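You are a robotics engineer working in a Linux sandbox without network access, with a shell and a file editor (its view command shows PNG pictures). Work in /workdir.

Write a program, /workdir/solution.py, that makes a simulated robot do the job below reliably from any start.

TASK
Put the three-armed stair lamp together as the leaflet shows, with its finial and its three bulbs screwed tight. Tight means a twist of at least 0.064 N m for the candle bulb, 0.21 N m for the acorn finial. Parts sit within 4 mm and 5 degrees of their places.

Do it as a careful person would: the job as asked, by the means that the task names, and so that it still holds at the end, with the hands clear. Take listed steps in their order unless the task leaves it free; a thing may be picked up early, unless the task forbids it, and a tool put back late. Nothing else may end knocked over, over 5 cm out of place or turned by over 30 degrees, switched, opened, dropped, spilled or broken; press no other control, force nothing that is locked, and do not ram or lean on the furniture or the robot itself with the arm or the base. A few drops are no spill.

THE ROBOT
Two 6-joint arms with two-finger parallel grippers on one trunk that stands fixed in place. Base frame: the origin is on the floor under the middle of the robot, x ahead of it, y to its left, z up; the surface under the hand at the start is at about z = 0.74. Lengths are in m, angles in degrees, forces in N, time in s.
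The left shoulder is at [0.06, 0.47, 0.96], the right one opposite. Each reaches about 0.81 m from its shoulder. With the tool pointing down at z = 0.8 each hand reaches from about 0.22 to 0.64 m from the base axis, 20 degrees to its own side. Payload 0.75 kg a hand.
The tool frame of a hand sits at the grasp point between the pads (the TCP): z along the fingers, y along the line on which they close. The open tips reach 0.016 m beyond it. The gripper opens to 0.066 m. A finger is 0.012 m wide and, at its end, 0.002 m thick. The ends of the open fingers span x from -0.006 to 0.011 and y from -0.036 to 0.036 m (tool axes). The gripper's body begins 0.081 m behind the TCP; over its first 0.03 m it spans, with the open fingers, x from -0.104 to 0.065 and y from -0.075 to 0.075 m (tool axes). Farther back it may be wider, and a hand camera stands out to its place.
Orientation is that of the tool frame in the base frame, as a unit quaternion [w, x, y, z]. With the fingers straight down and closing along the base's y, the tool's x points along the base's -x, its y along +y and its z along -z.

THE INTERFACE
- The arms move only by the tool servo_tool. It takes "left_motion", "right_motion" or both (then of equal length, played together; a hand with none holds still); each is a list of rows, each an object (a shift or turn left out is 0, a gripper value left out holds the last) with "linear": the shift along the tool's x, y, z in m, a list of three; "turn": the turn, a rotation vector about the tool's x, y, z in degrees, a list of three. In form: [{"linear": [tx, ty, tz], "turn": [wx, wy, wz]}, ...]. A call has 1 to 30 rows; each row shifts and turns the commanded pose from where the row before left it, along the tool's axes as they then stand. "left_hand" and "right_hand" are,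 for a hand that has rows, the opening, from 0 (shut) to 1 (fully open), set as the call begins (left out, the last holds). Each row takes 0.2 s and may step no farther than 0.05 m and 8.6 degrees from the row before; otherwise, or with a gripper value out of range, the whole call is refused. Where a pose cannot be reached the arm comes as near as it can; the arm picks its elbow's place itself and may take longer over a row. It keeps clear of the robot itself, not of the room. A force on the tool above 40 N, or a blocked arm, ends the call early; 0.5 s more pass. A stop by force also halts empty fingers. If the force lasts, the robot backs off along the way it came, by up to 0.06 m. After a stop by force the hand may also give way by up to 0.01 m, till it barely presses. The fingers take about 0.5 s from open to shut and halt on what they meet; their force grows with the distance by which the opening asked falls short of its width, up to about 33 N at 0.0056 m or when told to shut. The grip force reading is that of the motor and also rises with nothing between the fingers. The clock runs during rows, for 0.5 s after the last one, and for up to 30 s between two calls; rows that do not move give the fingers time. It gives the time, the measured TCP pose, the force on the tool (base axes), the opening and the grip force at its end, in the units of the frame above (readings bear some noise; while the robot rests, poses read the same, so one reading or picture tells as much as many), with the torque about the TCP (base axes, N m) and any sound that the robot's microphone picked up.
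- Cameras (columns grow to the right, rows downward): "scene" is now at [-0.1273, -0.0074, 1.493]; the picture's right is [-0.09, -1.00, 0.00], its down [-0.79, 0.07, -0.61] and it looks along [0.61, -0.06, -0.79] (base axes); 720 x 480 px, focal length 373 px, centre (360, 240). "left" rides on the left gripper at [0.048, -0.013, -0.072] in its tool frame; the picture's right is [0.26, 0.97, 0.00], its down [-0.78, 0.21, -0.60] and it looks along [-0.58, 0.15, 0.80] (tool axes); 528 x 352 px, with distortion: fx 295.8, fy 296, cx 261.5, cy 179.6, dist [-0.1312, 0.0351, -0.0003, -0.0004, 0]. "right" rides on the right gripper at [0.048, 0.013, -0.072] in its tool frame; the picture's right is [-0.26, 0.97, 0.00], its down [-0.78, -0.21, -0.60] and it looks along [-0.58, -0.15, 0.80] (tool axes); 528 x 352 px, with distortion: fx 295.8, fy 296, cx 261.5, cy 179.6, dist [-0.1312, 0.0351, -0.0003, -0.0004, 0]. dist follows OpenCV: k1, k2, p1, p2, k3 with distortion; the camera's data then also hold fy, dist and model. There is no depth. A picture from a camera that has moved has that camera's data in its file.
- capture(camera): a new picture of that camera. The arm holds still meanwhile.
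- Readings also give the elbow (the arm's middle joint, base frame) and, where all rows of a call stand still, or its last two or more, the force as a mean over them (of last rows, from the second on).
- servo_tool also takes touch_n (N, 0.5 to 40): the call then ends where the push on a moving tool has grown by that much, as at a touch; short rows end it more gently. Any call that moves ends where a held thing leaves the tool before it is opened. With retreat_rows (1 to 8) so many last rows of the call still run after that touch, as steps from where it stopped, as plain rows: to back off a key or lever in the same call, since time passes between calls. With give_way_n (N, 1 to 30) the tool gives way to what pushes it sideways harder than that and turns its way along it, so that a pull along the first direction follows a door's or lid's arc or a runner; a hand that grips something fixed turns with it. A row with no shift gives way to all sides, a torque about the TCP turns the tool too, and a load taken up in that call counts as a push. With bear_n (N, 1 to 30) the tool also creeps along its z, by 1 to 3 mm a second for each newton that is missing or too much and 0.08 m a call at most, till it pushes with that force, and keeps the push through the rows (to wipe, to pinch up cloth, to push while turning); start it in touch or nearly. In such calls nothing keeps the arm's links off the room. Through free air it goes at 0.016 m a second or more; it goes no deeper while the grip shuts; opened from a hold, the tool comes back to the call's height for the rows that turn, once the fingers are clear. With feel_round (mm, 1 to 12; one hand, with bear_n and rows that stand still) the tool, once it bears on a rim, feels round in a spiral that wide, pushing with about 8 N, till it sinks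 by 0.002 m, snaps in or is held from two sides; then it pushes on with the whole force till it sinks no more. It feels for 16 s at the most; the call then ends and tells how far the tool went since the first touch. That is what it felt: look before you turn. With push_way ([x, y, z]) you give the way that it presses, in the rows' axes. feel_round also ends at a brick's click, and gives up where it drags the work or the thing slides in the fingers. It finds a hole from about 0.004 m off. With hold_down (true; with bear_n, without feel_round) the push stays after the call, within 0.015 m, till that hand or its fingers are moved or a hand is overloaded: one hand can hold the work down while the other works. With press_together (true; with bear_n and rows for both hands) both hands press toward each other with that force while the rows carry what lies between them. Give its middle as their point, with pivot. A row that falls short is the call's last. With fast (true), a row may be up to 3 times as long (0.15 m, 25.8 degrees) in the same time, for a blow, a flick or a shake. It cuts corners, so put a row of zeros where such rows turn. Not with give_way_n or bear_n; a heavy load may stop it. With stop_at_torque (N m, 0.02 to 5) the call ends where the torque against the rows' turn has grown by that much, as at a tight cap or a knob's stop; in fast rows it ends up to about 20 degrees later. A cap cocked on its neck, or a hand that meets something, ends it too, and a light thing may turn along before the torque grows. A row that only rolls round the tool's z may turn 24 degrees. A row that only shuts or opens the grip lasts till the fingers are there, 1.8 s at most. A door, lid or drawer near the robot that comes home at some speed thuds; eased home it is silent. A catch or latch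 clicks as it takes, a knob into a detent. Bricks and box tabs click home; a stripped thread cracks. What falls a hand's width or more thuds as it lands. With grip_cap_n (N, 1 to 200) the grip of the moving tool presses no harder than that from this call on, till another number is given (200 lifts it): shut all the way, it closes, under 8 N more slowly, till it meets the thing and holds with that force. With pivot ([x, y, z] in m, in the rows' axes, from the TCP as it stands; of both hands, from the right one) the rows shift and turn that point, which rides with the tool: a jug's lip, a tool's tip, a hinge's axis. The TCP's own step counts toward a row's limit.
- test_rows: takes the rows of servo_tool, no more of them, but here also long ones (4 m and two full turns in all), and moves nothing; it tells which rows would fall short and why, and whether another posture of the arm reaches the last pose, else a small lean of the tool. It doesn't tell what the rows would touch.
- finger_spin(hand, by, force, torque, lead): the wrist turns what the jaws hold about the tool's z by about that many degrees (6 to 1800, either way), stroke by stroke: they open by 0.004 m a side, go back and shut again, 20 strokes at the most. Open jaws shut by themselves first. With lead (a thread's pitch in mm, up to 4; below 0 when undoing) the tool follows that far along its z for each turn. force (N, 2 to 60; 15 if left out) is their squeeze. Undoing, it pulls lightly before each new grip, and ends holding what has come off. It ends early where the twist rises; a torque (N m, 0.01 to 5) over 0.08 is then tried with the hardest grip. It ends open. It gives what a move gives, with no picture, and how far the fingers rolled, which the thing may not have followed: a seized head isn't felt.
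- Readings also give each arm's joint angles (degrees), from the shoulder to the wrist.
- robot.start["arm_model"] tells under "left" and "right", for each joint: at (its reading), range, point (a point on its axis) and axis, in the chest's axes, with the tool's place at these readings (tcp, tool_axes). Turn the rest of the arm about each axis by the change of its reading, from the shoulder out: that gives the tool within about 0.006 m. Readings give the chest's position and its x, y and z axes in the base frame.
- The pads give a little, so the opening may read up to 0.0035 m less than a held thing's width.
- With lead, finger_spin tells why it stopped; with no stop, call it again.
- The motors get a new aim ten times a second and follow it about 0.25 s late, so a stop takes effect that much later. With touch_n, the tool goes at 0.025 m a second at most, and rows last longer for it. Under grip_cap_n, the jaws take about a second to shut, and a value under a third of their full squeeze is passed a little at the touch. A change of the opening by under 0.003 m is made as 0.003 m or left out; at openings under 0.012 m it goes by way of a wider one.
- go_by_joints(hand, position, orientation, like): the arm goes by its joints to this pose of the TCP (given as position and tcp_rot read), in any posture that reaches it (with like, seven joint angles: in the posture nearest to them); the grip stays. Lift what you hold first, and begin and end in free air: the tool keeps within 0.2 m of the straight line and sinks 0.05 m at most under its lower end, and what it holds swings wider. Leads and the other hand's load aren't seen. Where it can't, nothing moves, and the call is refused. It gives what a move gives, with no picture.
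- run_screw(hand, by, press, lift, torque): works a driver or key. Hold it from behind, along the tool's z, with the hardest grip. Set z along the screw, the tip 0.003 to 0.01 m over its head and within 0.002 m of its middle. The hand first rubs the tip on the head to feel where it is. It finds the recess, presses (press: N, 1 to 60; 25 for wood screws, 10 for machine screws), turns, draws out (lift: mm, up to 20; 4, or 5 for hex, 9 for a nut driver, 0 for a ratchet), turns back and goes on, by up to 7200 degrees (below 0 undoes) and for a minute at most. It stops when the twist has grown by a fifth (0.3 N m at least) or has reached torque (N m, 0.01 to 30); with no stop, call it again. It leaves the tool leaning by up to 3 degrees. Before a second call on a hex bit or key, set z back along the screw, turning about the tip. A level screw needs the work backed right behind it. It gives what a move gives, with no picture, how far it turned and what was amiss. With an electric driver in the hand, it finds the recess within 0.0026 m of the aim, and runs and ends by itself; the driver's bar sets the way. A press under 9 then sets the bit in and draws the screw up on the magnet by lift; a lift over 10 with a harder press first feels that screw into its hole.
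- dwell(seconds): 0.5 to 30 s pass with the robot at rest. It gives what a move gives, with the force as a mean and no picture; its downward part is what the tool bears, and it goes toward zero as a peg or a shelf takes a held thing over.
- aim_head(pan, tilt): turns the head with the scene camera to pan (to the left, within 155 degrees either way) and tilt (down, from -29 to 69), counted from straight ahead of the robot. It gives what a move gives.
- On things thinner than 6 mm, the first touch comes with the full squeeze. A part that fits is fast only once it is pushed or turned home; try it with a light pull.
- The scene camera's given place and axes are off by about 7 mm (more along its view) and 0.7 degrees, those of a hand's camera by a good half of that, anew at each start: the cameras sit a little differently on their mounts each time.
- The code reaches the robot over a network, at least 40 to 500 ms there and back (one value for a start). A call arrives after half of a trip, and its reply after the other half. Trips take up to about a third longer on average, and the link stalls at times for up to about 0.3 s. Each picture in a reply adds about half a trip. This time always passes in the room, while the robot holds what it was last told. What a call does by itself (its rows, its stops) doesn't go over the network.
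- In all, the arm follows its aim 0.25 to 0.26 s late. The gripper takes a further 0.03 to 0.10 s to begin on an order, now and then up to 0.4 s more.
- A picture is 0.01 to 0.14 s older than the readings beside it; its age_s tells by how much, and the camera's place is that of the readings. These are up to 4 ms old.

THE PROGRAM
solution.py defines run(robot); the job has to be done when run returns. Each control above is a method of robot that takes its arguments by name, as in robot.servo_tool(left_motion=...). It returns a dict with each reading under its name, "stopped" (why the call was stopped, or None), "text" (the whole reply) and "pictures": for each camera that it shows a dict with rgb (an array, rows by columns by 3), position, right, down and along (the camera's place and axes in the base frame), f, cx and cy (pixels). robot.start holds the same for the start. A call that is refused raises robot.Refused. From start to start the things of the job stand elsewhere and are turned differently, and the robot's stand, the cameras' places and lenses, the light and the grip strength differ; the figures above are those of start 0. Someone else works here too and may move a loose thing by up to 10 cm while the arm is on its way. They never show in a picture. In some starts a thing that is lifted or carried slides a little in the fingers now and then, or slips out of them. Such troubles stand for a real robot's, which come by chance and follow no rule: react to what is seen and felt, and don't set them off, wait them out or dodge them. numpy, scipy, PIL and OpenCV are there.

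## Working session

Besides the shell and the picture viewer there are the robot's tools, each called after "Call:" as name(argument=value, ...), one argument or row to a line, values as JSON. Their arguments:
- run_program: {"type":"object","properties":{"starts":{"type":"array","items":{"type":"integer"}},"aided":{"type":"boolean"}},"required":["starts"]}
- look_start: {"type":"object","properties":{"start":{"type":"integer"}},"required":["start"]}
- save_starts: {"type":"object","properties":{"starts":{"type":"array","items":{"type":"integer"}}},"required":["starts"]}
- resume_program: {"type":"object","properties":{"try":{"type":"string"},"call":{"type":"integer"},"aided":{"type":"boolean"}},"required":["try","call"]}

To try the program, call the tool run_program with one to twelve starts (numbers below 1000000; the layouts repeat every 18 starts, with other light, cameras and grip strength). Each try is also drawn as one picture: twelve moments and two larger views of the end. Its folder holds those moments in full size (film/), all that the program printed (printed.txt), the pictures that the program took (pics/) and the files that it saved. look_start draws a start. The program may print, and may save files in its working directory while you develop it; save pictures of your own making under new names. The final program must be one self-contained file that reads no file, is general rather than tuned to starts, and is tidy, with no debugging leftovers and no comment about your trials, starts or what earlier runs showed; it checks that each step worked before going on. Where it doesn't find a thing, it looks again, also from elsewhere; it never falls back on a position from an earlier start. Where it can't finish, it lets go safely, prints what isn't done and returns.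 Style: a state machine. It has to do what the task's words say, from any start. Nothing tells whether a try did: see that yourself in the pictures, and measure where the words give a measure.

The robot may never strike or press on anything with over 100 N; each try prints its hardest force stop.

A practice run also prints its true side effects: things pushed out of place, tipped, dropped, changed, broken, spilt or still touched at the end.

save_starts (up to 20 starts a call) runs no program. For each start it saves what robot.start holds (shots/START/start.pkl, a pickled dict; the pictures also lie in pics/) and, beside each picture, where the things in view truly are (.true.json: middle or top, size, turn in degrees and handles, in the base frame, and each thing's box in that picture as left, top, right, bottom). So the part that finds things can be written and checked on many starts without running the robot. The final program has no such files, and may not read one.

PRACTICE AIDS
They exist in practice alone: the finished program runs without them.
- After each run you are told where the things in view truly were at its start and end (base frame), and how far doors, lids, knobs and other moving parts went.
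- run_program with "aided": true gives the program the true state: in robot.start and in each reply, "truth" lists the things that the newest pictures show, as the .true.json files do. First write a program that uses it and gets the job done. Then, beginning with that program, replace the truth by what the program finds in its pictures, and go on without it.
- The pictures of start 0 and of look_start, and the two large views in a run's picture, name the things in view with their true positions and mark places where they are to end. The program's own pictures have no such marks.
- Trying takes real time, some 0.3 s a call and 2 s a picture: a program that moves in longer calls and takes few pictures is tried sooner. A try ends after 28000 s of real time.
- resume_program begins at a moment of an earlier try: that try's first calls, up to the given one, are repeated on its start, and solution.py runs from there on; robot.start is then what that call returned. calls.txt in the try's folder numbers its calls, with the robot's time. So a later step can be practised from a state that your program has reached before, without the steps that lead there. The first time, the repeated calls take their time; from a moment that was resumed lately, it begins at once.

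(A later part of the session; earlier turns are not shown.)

```bash
cd /workdir && cat src/l_job.py && cat src/j_plan.py
```

```text
# ---------------------------------------------------------------- the job

class Assembly:
    """The job as a state machine: each state is a method that gives the next state, or None at the end."""

    STEPS = ('arm', 'cover', 'column', 'finial', 'bulb', 'shade')
    HEAD_AIMS = ((0, 50), (15, 55), (-15, 55))
    MOST_SETBACKS, MOST_STATES = 40, 700

    def __init__(self, robot):
        self.world = World(robot)
        self.foot = self.world.all('foot')[0]
        self.parts = [thing for thing in self.world.things if thing.kind.is_part]
        self.thing = self.move = self.grasp = self.setting = self.targets = None
        self.keep_free, self.sweep_points = [], []
        self.setbacks = self.surveys = 0
        self.reviewed = False

    def run(self, state):
        for _ in range(self.MOST_STATES):
            try:
                say('STATE', state.__name__)
                state = state()
            except Trouble as trouble:
                say('TROUBLE', trouble)
                print(f'Setback: {trouble}.')
                self.setbacks += 1
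                state = self.recover if self.setbacks < self.MOST_SETBACKS + 8 else None
            if state is None:
                break
        self.finish()

    # -- what is done

    @staticmethod
    def is_set(thing):
        """Whether a part stands in the lamp well enough to be fastened, or to be left as it is."""
        if not thing.in_lamp:
            return False
        seat, kind = thing.seat, thing.kind
        error, slant = seat.error(thing), lean(inv(seat.T) @ thing.T)
        if kind.torque:
            return not thing.spins_idly and (thing.turns > 0.5 or (error[2] < seat.depth + 2 * MM and slant < 20 * DEG))
        if kind.name == 'arm':
            return error[2] < seat.depth - 2.5 * MM and norm(error[:2]) < 4.5 * MM and slant < 8 * DEG
        return error[2] < 3.5 * MM and norm(error[:2]) < 4 * MM and slant < 5 * DEG

    def goals(self, thing):
        """The free places in the lamp for a part; those far from it come first, while the way there is open."""
        places = [place for place in free_places(self.world, thing) if place.in_lamp]
        apart = [norm(place.T[:2, 3] - thing.T[:2, 3]) for place in places]
        for place, distance in zip(places, apart):
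            place.cost = 15 * (max(apart) - distance) * (thing.kind.name != 'arm')
        return places

    def stopovers(self, thing, rests=None):
        return stopovers(self.world, thing, self.world.obstacles(but=[thing]) + self.keep_free, rests)

    # -- states that look

    def get_ready(self):
        for hand in self.world.hands:
            hand.jump(PARKED)
        self.survey()
        return self.calibrate

    def calibrate(self):
        """Lets each hand's camera see its own fingers and the table, which shows how the arm's readings err."""
        world = self.world
        for hand in world.hands:
            hand.set_opening(FULL_OPENING)
            for x, y, yaw, pitch in ((0.3, 0.3, -0.5, 0), (0.36, 0.16, -0.9, 0.2)):
                world.travel(hand, hand.postures(shift(x, y * hand.side, 1.0) @ tool_facing(yaw * hand.side, pitch))[0])
                world.find_fingers(hand, world.picture(hand))
                world.look(hand)
            world.park(hand)
        return self.choose_job

    def survey(self):
        """Looks from the head, with the arms out of the way, for all that is missing."""
        world = self.world
        for hand in world.hands:
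            world.park(hand)
        pan, tilt = self.HEAD_AIMS[self.surveys % len(self.HEAD_AIMS)]
        world.call('aim_head', pan=pan, tilt=tilt)
        view = world.look()
        if world.table_sides is None:
            world.find_table(view)
        self.surveys += 1
        search = Search(world, view)
        for thing in world.things:
            if not thing.known:
                search.find(thing, 0.45)
        lost = [thing for thing in self.parts if not thing.known]
        if not lost:
            return self.choose_job
        points = [np.array([x, y, TABLE_Z]) for x in (0.3, 0.46, 0.62) for y in np.arange(-0.5, 0.51, 0.2)]
        self.sweep_points = sorted(points, key=lambda point: norm(point - lost[0].middle))
        self.sweep_points[:0] = [(*thing.middle[:2], TABLE_Z) for thing in lost if thing.middle[2] > 0.5]
        return self.sweep

    def sweep(self):
        """Looks over the table with the hands' cameras, a stretch at a time, for the parts that are still missing."""
        lost = [thing for thing in self.parts if not thing.known]
        if not lost:
            return self.choose_job
        if not self.sweep_points:
            self.world.mirages = []
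            self.setbacks += 8
            raise Trouble(f'the {lost[0].kind.name} is nowhere to be seen')
        point = np.array(self.sweep_points.pop(0))
        hand = self.world.go_and_see(point)
        if hand:
            search = Search(self.world, self.world.look(hand))
            for thing in lost:
                search.find(thing, 0.55, point, 0.2)
        return self.sweep

    def inspect(self):
        """Makes sure from close by that a thing is there, and how it lies."""
        world, thing = self.world, self.thing
        where = thing.middle
        for attempt in range(2):
            hand = world.go_and_see(where, [thing], vary=attempt + thing.troubles)
            if hand is None:
                break
            thing.known = thing.seat is not None or not thing.kind.is_part
            view = world.look(hand, [thing])
            thing.known = bool(view.outcome.get(thing))
            if thing.known or any(Search(world, view).find(thing, 0.55, where, radius) for radius in (0.08, 0.2)):
                thing.checked = norm(thing.middle - where) < 0.05
                find_seat(world, thing)
                return self.choose_job
        thing.known, thing.checked, thing.seat = False, False, None
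        world.mirages.append((thing.kind.name, where))
        return self.survey

    # -- states that decide

    def choose_job(self):
        world = self.world
        if self.setbacks >= self.MOST_SETBACKS:
            return None
        if not all(thing.known for thing in self.parts):
            return self.survey
        doubtful = [thing for thing in world.known() if thing.doubtful]
        if doubtful:
            self.thing = min(doubtful, key=lambda thing: min(norm(thing.middle - h.T[:3, 3]) for h in world.hands))
            return self.inspect
        self.keep_free = []
        if not any(thing.in_lamp for thing in self.parts):
            site = Site(world)
            say('site', site.place.T[:2, 3] / MM, 'cost', site.cost, site.reached, [t.kind.name for t in site.in_the_way])
            self.keep_free = site.keep_free
            if site.in_the_way:
                return self.pick(site.in_the_way, self.stopovers)
            if not site.reached:
                return self.pick([self.foot], lambda foot: [site.place])
        for name in self.STEPS:
            undone = [thing for thing in world.all(name) if not (thing.done and thing.in_lamp)]
            for self.thing in filter(self.is_set, undone):
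                return self.fasten
            if undone:
                return self.pick(undone, self.goals)
        return None if self.reviewed else self.review

    def pick(self, things, goals_of):
        """Chooses the easiest of these things and the first move toward its goals."""
        plans = [(*first_move(self.world, thing, goals_of(thing), self.keep_free), thing) for thing in things]
        cost, self.move, self.thing = min(plans, key=lambda plan: plan[0] + 3 * plan[2].troubles)
        if not np.isfinite(cost):
            self.thing.checked = False
            raise Trouble(f'there is no way to move the {self.thing.kind.name}')
        return self.take

    def review(self):
        """Has the outer parts of the finished lamp looked at once more."""
        self.reviewed = True
        for thing in self.world.all('shade') + self.world.all('finial'):
            thing.checked, thing.done = False, thing.kind.torque > 0
        return self.choose_job

    # -- states that act

    def take(self):
        self.grasp = Grasp(self.world, self.thing, self.move.source, self.move.grasp)
        self.grasp.approach()
        self.grasp.close()
        self.targets = [self.move.target.place]
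        if self.thing is self.foot:
            return self.slide_foot
        self.grasp.lift()
        return self.set_down

    def slide_foot(self):
        self.grasp.drag(self.targets[0])
        self.grasp.release()
        return self.choose_job

    def set_down(self):
        self.setting = Setting(self.grasp, self.targets)
        self.setting.arrive()
        self.setting.enter()
        self.setting.lower()
        return self.let_go

    def let_go(self):
        self.grasp.release(self.setting.place.parent)
        if self.setting.place.in_lamp and not self.is_set(self.thing):
            raise Trouble(f'the {self.thing.kind.name} does not sit in its place')
        self.world.look()
        return self.choose_job

    def fasten(self):
        """Pushes an arm home or screws a part tight; the other parts only rest in their seats."""
        kind = self.thing.kind
        if kind.torque or kind.name == 'arm':
            self.grasp = (Screwing if kind.torque else Pushing)(self.world, self.thing)
            self.grasp.approach()
            self.grasp.fasten()
        self.thing.done = True
        return self.choose_job

    # -- states that mend

    def recover(self):
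        """Gets the hands into free air; a thing that is still held is put down where it can be taken anew."""
        self.world.call('dwell', seconds=0.5)
        if self.thing:
            self.thing.troubles += 1
        grasp = self.grasp
        if grasp and grasp.hand.load:
            if grasp.holds() and grasp.thing is not self.foot:
                return self.put_aside
            grasp.give_up()
        if grasp and not grasp.over:
            grasp.withdraw()
        return self.choose_job

    def put_aside(self):
        """Tries the intended place once more, then a stopover, then any way of laying the thing on the table."""
        grasp, thing = self.grasp, self.grasp.thing
        grasp.rescues += 1
        if grasp.rescues > 5:
            grasp.abandon()
            return self.choose_job
        grasp.rise()
        if grasp.rescues > 3:
            self.targets = self.stopovers(thing, [resting(thing.shape, -thing.local[2, :3])] + thing.kind.rests)
        elif grasp.rescues > 1:
            self.targets = self.stopovers(thing) + [grasp.source]
        return self.set_down

    def finish(self):
        """Leaves nothing in the hands, takes them away, and tells what is not done."""
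        for hand in self.world.hands:
            for step in (self.grasp.abandon if hand.load else None, lambda: self.world.park(hand)):
                try:
                    step and step()
                except Trouble as trouble:
                    print(f'Setback: {trouble}.')
        undone = [thing.kind.name for thing in self.parts if thing is not self.foot and not thing.done]
        print('Not done: ' + ', '.join(undone) + '.' if undone else 'The lamp is together.')


def run(robot):
    job = Assembly(robot)
    job.run(job.get_ready)


# ---------------------------------------------------------------- choosing grasps and places

STANDOFF = 50 * MM
BLOCK_CORNER = np.array([-96, 7.8, -50.7]) * MM
CORNER_FIRST = np.array([-9, -9, 0]) * DEG
HALF_IN = 12 * MM


class Place:
    """Where a thing is, or is to be: a pose on a parent, which it enters from above by depth.

    The fit is close over the last stretch, named gate; peg is the point of the thing that must find the way in.
    """

    def __init__(self, local, parent=None, depth=0.0, gate=None, peg=(0, 0, 0), cost=0.0):
        self.local, self.parent, self.depth, self.peg, self.cost = local, parent, depth, np.array(peg, float), cost
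        self.gate = depth if gate is None else gate
        self.mouth = self.peg + self.gate * UP
        self.clear_height = max(depth, 15 * MM) + 25 * MM

    @property
    def T(self):
        return self.local if self.parent is None else self.parent.T @ self.local

    @property
    def in_lamp(self):
        return self.parent is not None and self.parent.kind.is_part

    def error(self, thing):
        """How far the peg of a thing is from where it should be."""
        return apply(inv(self.T) @ thing.T, self.peg) - self.peg


def holder_places(holder):
    if holder.kind.name == 'bulb holder':
        return [Place(T @ shift(z=6.5 * MM), holder, 13.5 * MM) for T in BULB_HOLES]
    return [Place(T @ shift(0, 90.5 * MM, 75 * MM) @ rz(np.pi / 2) @ ry(2.8 * DEG), holder, 6 * MM, peg=BLOCK_CORNER)
            for T in ARM_POCKETS]


def lamp_places(name, parent):
    """The places in the lamp for a kind of part, on the foot or on an arm."""
    if name == 'arm':
        return [Place(T @ shift(ARM_SPAN * MM, 0, SOCKET_TOP * MM), parent, 20.8 * MM, peg=BLOCK_CORNER) for T in SLOTS]
    if name == 'bulb':
        return [Place(shift(z=-7.7 * MM), parent, 7.7 * MM)]
    if name == 'shade':
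        return [Place(shift(z=-29 * MM), parent, 89 * MM, 7.7 * MM)]
    height = HUB_TOP + {'cover': 0, 'column': 28, 'finial': 88}[name]
    return [Place(shift(z=height * MM), parent, (ROD_TOP - height) * MM)]


def free_places(world, thing):
    """The places for a thing, in the lamp and in its holder, that no other has taken."""
    name = thing.kind.name
    places = [place for holder in world.all(name + ' holder') if holder.known for place in holder_places(holder)]
    if name in ('bulb', 'shade'):
        places += [place for arm in world.all('arm') if arm.in_lamp for place in lamp_places(name, arm)]
    elif name in ('arm', 'cover', 'column', 'finial'):
        places += [place for foot in world.all('foot') if foot.known for place in lamp_places(name, foot)]
    others = [other for other in world.all(name) if other.known and other is not thing]
    return [place for place in places if all(gap(place.T, other.T)[0] > 25 * MM for other in others)]


def find_seat(world, thing):
    """Notes the place, if any, in which a thing is seen to stand, and lets it ride with that."""
    thing.seat = None
    for place in free_places(world, thing):
        off, peg = inv(place.T) @ thing.T, place.error(thing)
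        if norm(peg[:2]) < 12 * MM and -8 * MM < peg[2] < place.depth + 8 * MM and lean(off) < 25 * DEG:
            if thing.kind.is_round or abs(heading(off[:3, 0])) < 20 * DEG:
                thing.seat = place
    thing.pass_to(thing.seat.parent if thing.seat else None)


def opening_for(width):
    return np.minimum(FULL_OPENING, width + 22 * MM)


def strain(q):
    """How awkward postures are for fine work: stretched out, with a straight wrist, or twisted."""
    stretched, straight = np.maximum(55 * DEG - q[..., 2], 0), np.maximum(28 * DEG - np.abs(q[..., 4]), 0)
    cost = (stretched / (14 * DEG)) ** 2 + (straight / (8 * DEG)) ** 2 + 4 * (q[..., 4] < 0)
    cost += (q[..., 3] / (90 * DEG)) ** 2 + 0.3 * (q[..., 5] / np.pi) ** 2
    return np.where(within_limits(q) & (np.abs(q[..., 4]) > 12 * DEG), cost, np.inf)


def upright_frame(thing, T):
    """The pose of a round thing spun so that its y axis is level; that of another thing as it is."""
    if not thing.kind.is_round or abs(T[2, 2]) > 0.9:
        return T
    return T @ rz(np.arctan2(-T[2, 1], -T[2, 0]))


def on_block(grasps):
    """Whether these poses of the tool, in the frame of a lamp arm, hold it by its block."""
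    return grasps[..., 0, 3] < -60 * MM


def blindness(hand, tools, point):
    """For each pose of the tool, a cost that grows as a point nears the border of the hand's pictures."""
    seen = apply(inv(tools @ hand.camera.local), point[None])[:, 0]
    outward = (np.abs(seen[:, :2]) / np.maximum(seen[:, 2:], 1 * MM) / (0.95, 0.62)).max(1)
    return 6 * np.clip((outward - 0.55) / 0.4, 0, 1.5) ** 2


class Access:
    """The cost, for one hand, of each grasp of a thing at a place, with the posture that it takes.

    The grasps are the tool's poses in the thing's frame: those of its kind unless others are given, with their width.
    """

    def __init__(self, world, hand, thing, place, obstacles, grasps=None, width=None):
        held = grasps is not None
        if not held:
            grasps, width = thing.kind.grasps, thing.kind.width
        self.hand, self.place, self.frame = hand, place, upright_frame(thing, place.T)
        self.tools, width = self.frame @ grasps, np.broadcast_to(width, len(grasps))
        last, extra = self.tools.copy(), 0
        if place.gate:
            extra = blindness(hand, shift(z=place.gate + 8 * MM) @ self.tools, apply(place.T, place.mouth))
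        if place.peg.any():
            extra += np.where(on_block(grasps), 0, 3 * (1 + grasps[:, 1, 1]) + 14)
            last[on_block(grasps), 2, 3] += HALF_IN + 3 * MM
        stages = [(last, opening_for(width)), (shift(z=place.clear_height) @ self.tools, width),
                  (last @ shift(z=-STANDOFF), opening_for(width))]
        if place.peg.any():
            tipped = turned(self.frame, self.frame[:3, :3] @ CORNER_FIRST, apply(self.frame, place.peg))
            stages.append((moved(tipped, (place.depth - 2 * MM) * UP) @ grasps, width))
        q = hand.postures(np.stack([poses for poses, _ in stages]))
        cost = np.where(np.abs(q - q[0]).max((0, 3)) < 45 * DEG, strain(q).max(0), np.inf)
        branch, rows = np.argmin(cost, 1), np.arange(len(grasps))
        q, self.cost = q[:, rows, branch], cost[rows, branch]
        self.q = q[0]
        slant = np.arccos(np.clip(-self.tools[:, 2, 2], -1, 1))
        self.cost += np.where(slant < 80 * DEG, (slant / (55 * DEG)) ** 2 + extra, np.inf)
        for stage, (_, openings) in enumerate(stages):
            for opening in np.unique(openings):
                live = np.flatnonzero(np.isfinite(self.cost) & (openings == opening))
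                if not len(live):
                    continue
                room = world.clearance(hand, q[stage, live], opening, obstacles, 12 * MM, others=False)
                self.cost[live] += np.where(room > 1 * MM, ((12 * MM - room) / (8 * MM)) ** 2, np.inf)
                if stage == 0 and not held:
                    balls = gripper_balls(opening)
                    room = world.gaps(apply(grasps[live], balls[:, :3]), balls[:, 3], [(thing.shape, np.eye(4))], 5 * MM)
                    self.cost[live[room < 2 * MM]] = np.inf
        self.cost += world.rng.uniform(0, min(thing.troubles, 3), len(grasps))
        self.best = int(np.argmin(self.cost))
        self.open = np.isfinite(self.cost[self.best])


class Move:
    """One hand's way to take a thing from one place to another."""

    def __init__(self, kind, source, target):
        self.hand, self.source, self.target = source.hand, source, target
        putting = np.repeat(target.cost.reshape(-1, YAWS).min(1), YAWS) if kind.is_round else target.cost
        self.grasp = int(np.argmin(source.cost + putting))
        self.cost = source.cost[self.grasp] + putting[self.grasp]


def free_spots(world, radius, obstacles, wishes):
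    """For each wished place, a nearby one on the table with room for a thing of this radius and a hand."""
    grid = np.mgrid[0.24:0.68:0.015, -0.62:0.62:0.015].reshape(2, -1).T
    grid = grid[world.on_table(grid) > radius + 20 * MM]
    column = np.stack([np.c_[grid, np.full(len(grid), TABLE_Z + z)] for z in (0.01, 0.04, 0.08, 0.14)], 1)
    room = world.gaps(column, radius + np.array([0, 0, 0.01, 0.03]), obstacles, 45 * MM)
    spots = []
    for wish in wishes:
        cost = np.linalg.norm(grid - wish, axis=1) - 3 * room + np.where(room < 12 * MM, np.inf, 0)
        if len(cost) and np.isfinite(cost.min()):
            spot = grid[np.argmin(cost)]
            spots += [spot] if all(norm(spot - other) > 0.04 for other in spots) else []
    return spots


def stopovers(world, thing, obstacles, rests=None):
    """Places where a thing can be put down and taken anew, in one of its stable rests unless others are given."""
    kind, places = thing.kind, []
    wishes = [(0.3, 0), (0.45, 0)] + [(x, side * y) for side in (1, -1)
                                      for x, y in ((0.3, 0.2), (0.48, 0.16), (0.32, 0.38), (0.5, 0.4))]
    for spot in free_spots(world, thing.shape.radius, obstacles, wishes):
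        for rest in rests or kind.stable_rests():
            lying = lean(rest) > 1 * DEG
            places += [Place(shift(*spot, TABLE_Z) @ rz(yaw) @ rest, cost=2.0 * lying + 6 * norm(spot - (0.38, 0)))
                       for yaw in ([0] if kind.is_round and not lying else np.arange(8) * np.pi / 4)]
    for place in free_places(world, thing) if kind.name == 'bulb' else ():
        rest = [(shape, T) for shape, T in obstacles if shape is not place.parent.shape]
        if not place.in_lamp and world.load_clearance(thing, place.T[None], rest)[0] > 3 * MM:
            place.cost = 1.0
            places.append(place)
    return places


def first_move(world, thing, goals, keep_free=()):
    """The cost of the cheapest chain of moves that brings a thing to one of the goals, and its first move."""
    regrasp = 7.0
    obstacles = world.obstacles(but=[thing])

    def accesses(place):
        return [Access(world, hand, thing, place, obstacles) for hand in world.hands]

    def cheapest(sources, ends):
        """From the accesses of one place to any of (accesses, cost of the rest)."""
        options = [(Move(thing.kind, source, target), rest) for targets, rest in ends
                   for source, target in zip(sources, targets) if source.open and target.open]
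        return min(((move.cost + rest, move) for move, rest in options), key=lambda o: o[0], default=(np.inf, None))

    here = accesses(thing.place)
    if not any(access.open for access in here):
        return np.inf, None
    ends = [(accesses(goal), goal.cost) for goal in goals]
    cost, move = cheapest(here, ends)
    if cost > regrasp + 1 + min(goal.cost for goal in goals):
        stops = [accesses(place) for place in stopovers(world, thing, obstacles + list(keep_free))]
        reach = ends
        for _ in range(2):
            reach = [(stop, regrasp + stop[0].place.cost + cheapest(stop, reach)[0]) for stop in stops]
            reach = ends + sorted((end for end in reach if np.isfinite(end[1])), key=lambda end: end[1])[:40]
            cost, move = cheapest(here, reach)
            if cost < 2 * regrasp + 2:
                break
    return cost, move


# ---------------------------------------------------------------- choosing where the lamp stands

FOOT_RADIUS, LAMP_RADIUS = 70 * MM, 136 * MM


class Site:
    """The best spot for the foot: one where every screwed part can be reached from straight above."""

    def __init__(self, world):
        foot = world.all('foot')[0]
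        here, upright = foot.T[:2, 3], rz(heading(foot.T[:3, 0]))
        spots = np.vstack([here, np.mgrid[0.32:0.56:0.01, -0.24:0.245:0.01].reshape(2, -1).T])
        way = np.linalg.norm(spots - here, axis=1)
        cost = 8 * way + 4 * (way > 0) + np.where(world.on_table(spots) > FOOT_RADIUS + 10 * MM, 0, np.inf)
        sockets = [apply(upright @ T, (ARM_SPAN * MM, 0, 0.18)) for T in SLOTS]
        for point in sockets + [0.235 * UP]:
            tools = np.tile(TOOL_DOWN, (len(spots), 1, 1))
            tools[:, :3, 3] = np.c_[spots, np.full(len(spots), TABLE_Z)] + point
            elbows = np.nan_to_num([hand.postures(tools)[:, 0, 2] for hand in world.hands])
            cost += np.where(elbows.max(0) > 30 * DEG, (np.maximum(55 * DEG - elbows.max(0), 0) / (14 * DEG)) ** 2, 99)
        arms = np.mean([arm.middle for arm in world.all('arm')], 0)
        hand = min(world.hands, key=lambda hand: norm(arms - shoulder(hand.side)))
        for T in SLOTS:
            by_block = upright @ T @ shift(ARM_SPAN * MM, 0, SOCKET_TOP * MM + 0.04) @ world.kinds['arm'].grasps[-2]
            tools = np.array([moved(by_block, (*spot, TABLE_Z)) for spot in spots])
            elbows = np.nan_to_num(hand.postures(tools)[:, 0, 2])
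            cost += np.where(elbows > 28 * DEG, (np.maximum(50 * DEG - elbows, 0) / (10 * DEG)) ** 2, 20)
        for hand in world.hands:
            farthest = np.max([np.linalg.norm(spots + s[:2] - shoulder(hand.side)[:2], axis=1) for s in sockets], 0)
            cost += 25 * np.clip(farthest - 0.64, 0, 0.12)
        track = here + np.linspace(0, 1, 12)[:, None, None] * (spots - here)
        blocking = {}
        for thing in world.known(but=[foot]):
            outline = apply(thing.T, thing.shape.skin[:150])[:, :2]
            apart = np.linalg.norm(track[..., None, :] - outline, axis=3).min(2)
            passing = (apart[1:].min(0) < np.minimum(FOOT_RADIUS + 12 * MM, apart[0] - 1 * MM)) & (way > 0)
            if thing.kind.is_part:
                blocking[thing] = passing | (apart[-1] < LAMP_RADIUS + (35 if thing.kind.name == 'shade' else 15) * MM)
                cost += 2.5 * blocking[thing]
            else:
                room = apart[-1] - (LAMP_RADIUS if thing.kind.name == 'leaflet' else FOOT_RADIUS + 10 * MM)
                cost += 99 * (passing | (room < 0)) + 30 * np.maximum(0.09 - room, 0)
        best = np.argmin(cost)
        self.cost, self.reached = cost[best], best == 0
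        self.place = Place(shift(*spots[best], TABLE_Z) @ upright)
        self.in_the_way = [thing for thing, blocks in blocking.items() if blocks[best]]
        self.keep_free = [(world.lamp_room, self.place.T)] + [(foot.shape, shift(*spot, TABLE_Z))
                                                               for spot in track[:, best]]
```

```bash
cd /workdir && cat src/g_hand.py src/d_parts.py
```

```text
# ---------------------------------------------------------------- the hands

FRICTION = np.array([0.22, 0.47, 0.25, 0.12, 0.12, 0.18]) * DEG
SAG = np.array([0.0, 0.9, 0.5, 0.0, 0.1, 0.0]) * DEG
FREE_TORQUE = np.array([1.0, 1.7, 2.0, 0.45, 1.6, 0.3])
PARKED = np.array([5, -25, 115, 0, 80, 0]) * DEG
STILL = {'linear': [0.0, 0.0, 0.0]}


def finger_section(z):
    """The limits x0, x1, y0, y1 of the finger on the +y side at depth z, y counted from its pad (mm)."""
    return np.array([-1.7, 8.2, -0.26, 1.32]) + (16 - z) / 56 * np.array([-19.4, 11.6, 5.16, 23.28])


def finger_balls():
    balls = [(x, 16, z, 14) for x in (-10, 5, 20) for z in (-53, -69)]
    for z in (15.2, 12, 8, 3, -3, -10, -18, -27, -38):
        x0, x1, y0, y1 = finger_section(z)
        r = (y1 - y0) / 2
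        balls += [(x, y0 + r, z, r) for x in np.linspace(x0 + 0.8 * r, x1 - 0.8 * r, 3)]
    return np.array(balls) * MM


FINGER_BALLS = finger_balls()
BODY_BALLS = MM * np.array([(x, y, -96, 17) for x in (-9, 9) for y in range(-63, 64, 21)]
                           + [(x, y, z, 19) for x in (-92, -68) for y in (-10, 10) for z in (-114, -138)]
                           + [(53, -13, -85, 19), (53, 13, -85, 19), (33, 0, -100, 20), (-40, 0, -125, 22),
                              (0, 0, -130, 33), (0, 0, -165, 33), (0, 0, -200, 38)])


def gripper_balls(opening):
    """Balls (x, y, z, radius) that cover the gripper, in the tool frame."""
    finger = FINGER_BALLS + (0, opening / 2, 0, 0)
    return np.vstack([BODY_BALLS, finger, finger * (1, -1, 1, 1)])


def limb_balls(frames):
    """Centres of seven balls along the forearm, from the elbow on, and of five along the upper arm."""
    return np.concatenate([apply(frames[2], np.outer(np.linspace(0, 0.26, 7), UP)),
                           apply(frames[1], np.outer(np.linspace(0.05, 0.3, 5), UP))], -2)


LIMB_RADII = np.r_[[0.04] * 5, [0.032] * 2, [0.045] * 5]


class Hand:
    """One arm: its readings, the errors in them, and the aim that its motors hold."""

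    def __init__(self, belief, call, start, name):
        self.name, self.call = name, call
        self.side = 1 if name == 'left' else -1
        self.base = Body(belief, np.eye(4))
        self.base.loosen(0.15, 2, shift(*shoulder(self.side)))
        self.offset = Angles(belief, (1.2, 1.5, 1.5, 3, 3, 3))
        self.play = Angles(belief, (0.08, 0.08, 0.1, 0.15, 0.15, 0.15))
        self.q = None
        self.read(start)
        self.given_mount = inv(links(self.side, self.q)[-1]) @ from_picture(start['pictures'][name])
        self.camera = Body(belief, self.given_mount, self)
        self.camera.loosen(0.35, 3.5, self.camera.T)
        self.fingers = Body(belief, np.eye(4), self)
        self.sag, self.slack, self.aim = SAG, np.zeros(6), self.q - SAG
        self.load = None

    # -- where it is

    def read(self, reply):
        self.opening = reply[self.name + '_grip_width']
        self.take_reading(np.delete(reply[self.name + '_joint angles'], 2) * DEG, 0.03 * DEG,
                          from_reading(reply[self.name + '_position'], reply[self.name + '_tcp_rot']))
        force = np.array(reply[self.name + '_contact_force'])
        moment = reply[self.name + '_moment'] + np.cross(reply[self.name + '_position'], force)
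        self.effort = np.abs(joint_twists(self.side, self.q).T @ np.r_[moment, force] / FREE_TORQUE).max()

    def read_picture(self, picture):
        self.take_reading(self.q, 0.3 * DEG, from_picture(picture) @ inv(self.given_mount))

    def take_reading(self, q, roughly, T):
        """Joint angles that agree best with the rounded angles q and the tool pose T."""
        F = links(self.side, q)[-1]
        scale = np.r_[[0.03 * DEG] * 3, [0.05 * MM] * 3]
        rows = np.vstack([adjoint(inv(F)) @ joint_twists(self.side, q) / scale[:, None], np.eye(6) / roughly])
        q = q + np.linalg.lstsq(rows, np.r_[untwist(inv(F) @ T) / scale, np.zeros(6)], rcond=None)[0]
        if self.q is not None:
            self.play.fade(np.exp(-norm((q - self.q) * (1, 1, 1, 0.5, 0.5, 0.3)) / (30 * DEG)))
        self.q = q

    def frames(self, q):
        return [self.base.T @ f for f in links(self.side, q + self.offset.value + self.play.value)]

    @property
    def T(self):
        return self.frames(self.q)[-1]

    def jacobian(self):
        J = self.base.jacobian()
        joints = adjoint(self.base.T) @ joint_twists(self.side, self.q + self.offset.value + self.play.value)
        J[:, self.offset.slot] = J[:, self.play.slot] = joints
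        return J

    def postures(self, T):
        """The joint readings at which the tool truly has these poses."""
        return postures(self.side, inv(self.base.T) @ T) - self.offset.value - self.play.value

    def posture_near(self, T, q):
        found = q + wrap(self.postures(T) - q)
        return found[np.argmin(np.nan_to_num(np.abs(found - q).sum(1), nan=99))]

    def balls(self):
        frames, gripper = self.frames(self.q), gripper_balls(self.opening)
        return np.vstack([apply(frames[-1], gripper[:, :3]), limb_balls(frames)]), np.r_[gripper[:, 3], LIMB_RADII]

    # -- moving

    @property
    def rest(self):
        """The posture in which the arm would stand if it touched nothing."""
        return self.aim + self.sag - self.slack

    def lead(self, q):
        """The aim that takes the joints to a posture against their sag and friction."""
        return q - self.sag + np.clip(self.slack + 25 * (q - self.rest), -FRICTION, FRICTION)

    def note_aim(self, aim):
        self.slack = np.clip(self.slack + aim - self.aim, -FRICTION, FRICTION)
        self.aim = aim

    def learn_sag(self):
        self.sag = np.clip(self.q + self.slack - self.aim, SAG - 3 * DEG, SAG + 3 * DEG)

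    def arrive_freely(self):
        """After a move through free air the joints should bear no more than their friction."""
        if self.effort > 2.2:
            raise Trouble(f'the {self.name} hand has run into something')
        self.learn_sag()

    def lose_aim(self):
        """After a stop the robot aims at where it stands."""
        self.slack, self.aim = np.zeros(6), self.q

    def guess_aim(self):
        """After moves of the robot's own making, the aim is taken to be that of an arm at ease."""
        self.slack, self.aim = np.zeros(6), self.q - self.sag

    def jump(self, q):
        """Goes by the joints to a posture, through free air."""
        aim = self.lead(q)
        T = links(self.side, aim)[-1]
        try:
            reply = self.call('go_by_joints', hand=self.name, position=T[:3, 3].tolist(),
                              orientation=np.roll(Rotation.from_matrix(T[:3, :3]).as_quat(), 1).tolist(),
                              like=np.insert(aim / DEG, 2, 0).tolist())
            self.note_aim(aim)
        except Refusal:
            count = 2 + int(np.abs(aim - self.aim).sum() / (4 * DEG))
            reply = self.send([self.row_to(step) for step in np.linspace(self.aim, aim, count)[1:]] + [STILL])
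        if reply['stopped'] or np.abs(self.q - q).max() > 6 * DEG:
            self.lose_aim()
            raise Trouble(f'the {self.name} arm did not get where it was sent: {reply["stopped"]}')
        self.arrive_freely()

    def row_to(self, aim):
        step = inv(links(self.side, self.aim)[-1]) @ links(self.side, aim)[-1]
        self.note_aim(aim)
        turn = log(step[:3, :3]) / DEG
        return {'linear': step[:3, 3].tolist(), 'turn': (turn * (norm(turn) > 1e-4)).tolist()}

    def send(self, rows, **more):
        for first in range(0, len(rows), 30):
            try:
                reply = self.call('servo_tool', **{self.name + '_motion': rows[first:first + 30]}, **more)
                if reply['stopped']:
                    raise Trouble(f'the {self.name} hand was stopped: {reply["stopped"]}')
            except Trouble:
                self.lose_aim()
                raise
        return reply

    def follow(self, poses, free=True):
        """Takes the tool through poses that lie a row apart."""
        path = [self.rest]
        for T in poses:
            path.append(self.posture_near(T, path[-1]))
        if np.isnan(path).any() or np.abs(np.diff(path, axis=0)).max() > 25 * DEG:
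            raise Trouble(f'the {self.name} arm cannot follow that path')
        self.send([self.row_to(self.lead(q)) for q in path[1:]] + [STILL])
        if free:
            self.arrive_freely()

    def glide(self, goal, pace=20 * MM, free=True, point=(0, 0, 0)):
        """Turns the tool to a pose while a point of it goes along a straight line, at most pace per row."""
        start, goal = self.frames(self.rest)[-1] @ shift(*point), goal @ shift(*point)
        distance, angle = gap(start, goal)
        count = int(max(np.ceil(distance / pace), np.ceil(angle / min(5 * DEG, pace / 0.12)), 1))
        self.follow([blend(start, goal, (k + 1) / count) @ inv(shift(*point)) for k in range(count)], free)

    def slide(self, point, path, free=True):
        """Takes a point of the tool through nearby places without turning the aim, which would unsettle the wrist."""
        rows = []
        for goal in path:
            aimed, here = links(self.side, self.aim)[-1], apply(self.frames(self.rest)[-1], point)
            per_shift = np.linalg.solve(joint_twists(self.side, self.aim), np.eye(6)[:, 3:])
            moves = (adjoint(shift(*-here)) @ joint_twists(self.side, self.rest + self.offset.value))[3:]
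            d = np.zeros(3)
            for _ in range(150):
                wanted = self.slack + per_shift @ d
                turn = wanted - np.clip(wanted, -FRICTION, FRICTION)
                d = np.clip(d + 0.4 * (goal - here - moves @ turn), -18 * MM, 18 * MM)
            aim = self.aim + wrap(postures(self.side, moved(aimed, d)) - self.aim)[int(self.aim[4] < 0)]
            if np.isnan(aim).any():
                break
            rows.append(self.row_to(aim))
        self.send(rows + [STILL, STILL])
        if len(rows) < len(path):
            raise Trouble(f'the {self.name} arm is at the end of its reach')
        if free:
            self.arrive_freely()

    def slide_to(self, point, goal, pace=4 * MM, free=True):
        here = apply(self.frames(self.rest)[-1], point)
        self.slide(point, np.linspace(here, goal, 2 + int(norm(goal - here) / pace))[1:], free)

    def settle(self, goal, point=(0, 0, 0), within=0.6 * MM, tries=5):
        """Brings the tool to a pose, judged at a point of it."""
        for attempt in range(tries):
            off = apply(goal, point) - apply(self.T, point)
            if gap(self.T, goal)[1] > 1.0 * DEG * (1 + attempt / 4) or norm(off) > 6 * MM:
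                self.glide(goal, 8 * MM)
            elif norm(off * (1, 1, 0.6)) > within:
                self.slide_to(point, apply(goal, point))

    def relax(self):
        """Takes the strain out of an arm that presses on something."""
        aim = self.q - self.sag
        self.send([self.row_to(self.aim + (aim - self.aim) / left) for left in (3, 2, 1)])
        self.slack = np.zeros(6)

    def set_opening(self, opening, squeeze=5):
        """Opens the fingers so wide, or, given 0, shuts them with so many newtons."""
        part = float(np.clip(opening / FULL_OPENING, 0, 1))
        self.send([STILL] * (3 if part else 7), **{self.name + '_hand': part}, grip_cap_n=200 if part else squeeze)


# ---------------------------------------------------------------- the parts (sizes in mm)

HUB_TOP, ROD_TOP, ARM_SPAN, SOCKET_TOP = 87.3, 188.0, 108.85, 117.2
SLOTS = [rz(k * 2 * np.pi / 3) for k in range(3)]
BULB_HOLES = [shift(x * MM) for x in (-70, 0, 70)]
ARM_POCKETS = [shift(x * MM, -49.8 * MM) for x in (-80, 0, 80)]
YAWS = 24


def foot_solids():
    solids = [Lathe([(0, 0), (70, 0), (70, 7.1), (56, 15.4), (21.9, 25.6), (14.8, 38.4), (14.3, 47.8), (12.4, 54.2),
                     (29.1, 54.9), (37.9, 61.1), (37.9, HUB_TOP), (0, HUB_TOP)], BRASS, sides=64)]
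    for T in SLOTS:
        for top, beyond in ((HUB_TOP, 37.9), (HUB_TOP + 30, 58)):
            solids += [Block((12.7, 28.7), (-8, 8), (64, top), BRASS, T, hollow=True),
                       Block((26.7, beyond), (-4.8, 4.8), (75.4, top), BRASS, T, hollow=True)]
    return solids + [Lathe([(0, 85), (3.8, 85), (3.8, 186.5), (2.8, ROD_TOP), (0, ROD_TOP)], STEEL)]


def arm_solids():
    """The origin is the middle of the socket's top; the square block lies toward -x."""
    bend = [(-82.3, -35.4), (-60.5, -35.4), (-42, -58.6), (-16.3, -59.8), (-1.1, -51.7), (0, -39.5)]
    return [Block((-96, -80.3), (-7.8, 7.8), (-50.7, -29.9), BRASS), *tube(bend, 4.1, BRASS),
            Lathe([(0, -39.5), (5, -39.5), (10.6, -31.5), (26.8, -30), (26.8, -21.3), (25, -21.3), (25, -29),
                   (0, -29)], BRASS),
            Lathe([(0, -30), (10.6, -30), (10.6, 0), (6.3, 0), (6.3, -15), (0, -15)], WHITE)]


def cover_solids():
    return [Lathe([(4.3, 0), (39, 0), (39, 4.5), (30, 7.1), (12.4, 15), (12.7, 24.3), (10.9, 28), (4.3, 28)], BRASS,
                  sides=64)]


def column_solids():
    return [Lathe([(4.3, 0), (13.9, 0), (13.9, 3.4), (9.5, 10.4), (12.6, 34), (8.5, 50.6), (13, 55.7), (13.8, 60),
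                   (4.3, 60)], BROWN)]


def finial_solids():
    return [Lathe([(0, 14), (4.3, 14), (4.3, 0), (9.7, 0), (9.7, 3.8), (6.6, 5.8), (13.3, 10.1), (14.4, 17.5),
                   (12.9, 26.1), (8, 33.7), (0, 38)], BRASS)]


def bulb_solids():
    return [Lathe([(0, 0), (3.5, 0), (5.4, 1.6), (5.4, 14.6), (0, 14.6)], STEEL),
            Lathe([(0, 13.6), (7.9, 13.6), (12.3, 23.3), (13.5, 35.7), (12.9, 43.7), (8.8, 60.4), (2, 71.6), (0, 74)],
                  WHITE)]


def shade_solids():
    outside = [(22.8, 0), (23.3, 10), (27.5, 22.4), (29, 34.2), (28.6, 53.2), (27.2, 64.9), (29.5, 80)]
    return [Lathe(outside + [(r - 2.7, z) for r, z in outside[::-1]], WHITE)]


def bulb_holder_solids():
    return [Block((-100, 100), (-22, 22), (0, 20), WOOD)] + [Bore(6.5, 5, 20, WOOD, T) for T in BULB_HOLES]


def arm_holder_solids():
    solids = [Block((-118, 118), (-69, 69), (0, 6.7), WOOD)]
    for T in ARM_POCKETS:
        solids += [Block((-15.1, 15.1), (-15.1, 15.1), (5.7, 34.1), WOOD, T),
                   Block((-9, 9), (-9, 9), (12, 34.1), WOOD, T, hollow=True),
                   Block((-9, 9), (-9, 9), (12, 43), WOOD, T, hollow=True),
                   Block((-6.1, 6.1), (52.9, 65.1), (5.7, 11.4), WOOD, T)]
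    return solids


def leaflet_solids():
    """The origin is the middle of the lower front edge; the sheet leans toward +x."""
    return [Wedge((0, 193, -210, 210, 0), (149, 193, -210, 210, 262), WHITE)]


def finger_solids():
    half = FULL_OPENING / MM / 2
    return [Wedge((-21.1, 19.8, half + 4.9, half + 24.6, -40), (-1.7, 8.2, half - 0.26, half + 1.32, 16), BLACK),
            Wedge((-21.1, 19.8, -half - 24.6, -half - 4.9, -40), (-1.7, 8.2, -half - 1.32, -half + 0.26, 16), BLACK)]


def resting(shape, up):
    """The pose on the table in which this direction of the shape points up, its middle over the origin."""
    T = pose(exp(swing(up, UP))) @ shift(*-shape.centre)
    return shift(z=-apply(T, shape.point)[:, 2].min()) @ T


class Kind:
    """A sort of thing: its shape, the ways in which it rests, and the grasps that suit it.

    Each hold gives a height on the thing's axis, how far beyond the TCP that point lies, the width there (all mm),
    and the least and greatest tilt of the hand from the axis (degrees). An arm can also be held by its block.
    A screwed part needs a torque, and sinks by its thread, a lead for each turn.
    """

    def __init__(self, name, solids, count, grid=1.0, ups=(UP,), holds=(), squeeze=200, is_round=True,
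                 torque=0.0, lead=0.0, thread=0.0, roughness=0.15):
        self.name, self.count, self.is_round, self.squeeze = name, count, is_round, squeeze
        self.torque, self.lead, self.thread = torque, lead, thread * MM
        self.shape = Shape(solids, grid * MM, roughness * MM)
        self.material = np.bincount(self.shape.material).argmax()
        self.rests = [resting(self.shape, up) for up in ups]
        self.is_part = bool(holds)
        self.choose_probes()
        self.yaw_step = np.clip(10 * MM / self.shape.radius, 4 * DEG, 20 * DEG)
        rows = [(0, 0, height, 0, 0, depth, width, pitch, yaw) for height, depth, width, least, most in holds
                for pitch in np.arange(-135, 136, 7.5) if least <= abs(pitch) <= most
                for yaw in np.arange(YAWS) * 360 / YAWS]
        if name == 'arm':
            rows += [(-88.1, 0, -34.5, 3.2, 0, 14, 15.6, pitch, 180) for pitch in (5, 10, 15, 20, 25)]
        rows = np.reshape(rows, (-1, 9)) * np.r_[[MM] * 7, DEG, DEG]
        self.points, self.width, self.pitch, self.yaw = rows[:, :3], *rows[:, 6:].T
        self.grasps = tool_facing(self.yaw, self.pitch)
        self.grasps[:, :3, 3] = self.points - np.einsum('nij,nj->ni', self.grasps[:, :3, :3], rows[:, 3:6])

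    def choose_probes(self):
        """Points whose colours tell of the thing; one of them, the mark, is tried first."""
        coloured = np.flatnonzero(self.shape.skin_material != STEEL)[:120]
        around = self.shape.skin[coloured, None] + np.mgrid[-2:3, -2:3, -2:3].reshape(3, -1).T * MM
        self.probes = around[np.arange(len(around)), np.argmin(self.shape.distance(around), 1)]
        self.probe_material = self.shape.skin_material[coloured]
        self.probe_weight = np.full(len(coloured), 1 / len(coloured))
        self.mark = self.probes[np.argmin(np.linalg.norm(self.probes - self.shape.centre, axis=1))]
        if self.name in ('arm', 'shade'):
            self.mark = np.array([-88, 0, -35] if self.name == 'arm' else [0, 0, 40]) * MM
        if self.name == 'leaflet':
            border = [(y, 0.0) for y in np.linspace(-0.2, 0.2, 14)]
            border += [(y, z) for y in (-0.21, 0.21) for z in np.linspace(0.02, 0.24, 8)]
            sheet = np.array([(0.568 * z, y, z) for y, z in border])
            inward = unit(np.array([(0.568 * (z == 0), -y * (z > 0), z == 0) for y, z in border]))
            self.probes = np.vstack([sheet + k * MM * inward for k in (6, 14, -6, -14)])
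            self.probe_material, self.probe_weight = WHITE, np.repeat([1, 1, -1, -1], len(sheet)) / len(self.probes)
            self.mark = self.probes.mean(0)

    def yaws(self, rest):
        """The turns about the upright in which a rest looks different."""
        if self.is_round and lean(rest) < 1 * DEG:
            return [0.0]
        least, most = {'leaflet': (-32, 33), 'foot': (0, 120), 'bulb holder': (0, 180)}.get(self.name, (0, 360))
        return np.arange(least * DEG, most * DEG, self.yaw_step)

    def rest_error(self, degrees, millimetres):
        """Turns and shifts by which a thing may differ from a rest, given those in the table's plane."""
        tilt, height = {'arm': (8, 6), 'bulb': (2, 1), 'finial': (8, 1), 'leaflet': (1, 1)}.get(self.name, (0.15, 0.2))
        return np.r_[np.array([tilt, tilt, degrees]) * DEG, np.array([millimetres, millimetres, height]) * MM]

    def stable_rests(self):
        """The rests in which a thing of this kind can be left on the table."""
        return self.rests if self.name == 'finial' else self.rests[:1]


def catalogue():
    side, nearly_side = (-1, 0, 0), (-1, 0, 0.07)
    fallen = [(x, sign * y, z) for x, y, z in ((0.04, 0.82, 0.57), (0.2, 0.98, 0), (0.21, 0.77, -0.6))
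              for sign in (1, -1)]
    kinds = [
        Kind('leaflet', leaflet_solids(), 1, grid=6, is_round=False, roughness=3),
        Kind('arm holder', arm_holder_solids(), 1, grid=2, is_round=False),
        Kind('bulb holder', bulb_holder_solids(), 1, grid=2, is_round=False),
        Kind('foot', foot_solids(), 1, grid=1.5, holds=[(104, 8, 7.6, 30, 60)], is_round=False),
        Kind('shade', shade_solids(), 3, ups=(UP, nearly_side), holds=[(66, 4, 58, 0, 45), (45, 4, 58, 30, 60)],
             squeeze=16, roughness=0.6),
        Kind('arm', arm_solids(), 3, ups=(UP, *fallen), holds=[(-10, 7, 21.2, 0, 75)], is_round=False),
        Kind('cover', cover_solids(), 1, holds=[(23, 9.5, 25, 0, 45)]),
        Kind('bulb', bulb_solids(), 3, ups=(nearly_side,), holds=[(36, 9, 27, 0, 135)], squeeze=16,
             torque=0.085, lead=2.8, thread=2.8),
        Kind('column', column_solids(), 1, ups=(UP, side), holds=[(48, 2, 27, 0, 30), (34, 9, 25, 30, 135)]),
        Kind('finial', finial_solids(), 1, ups=(side, UP), holds=[(18, 9, 28.6, 0, 135)],
             torque=0.27, lead=1.25, thread=8.0)]
    return {kind.name: kind for kind in kinds}
```

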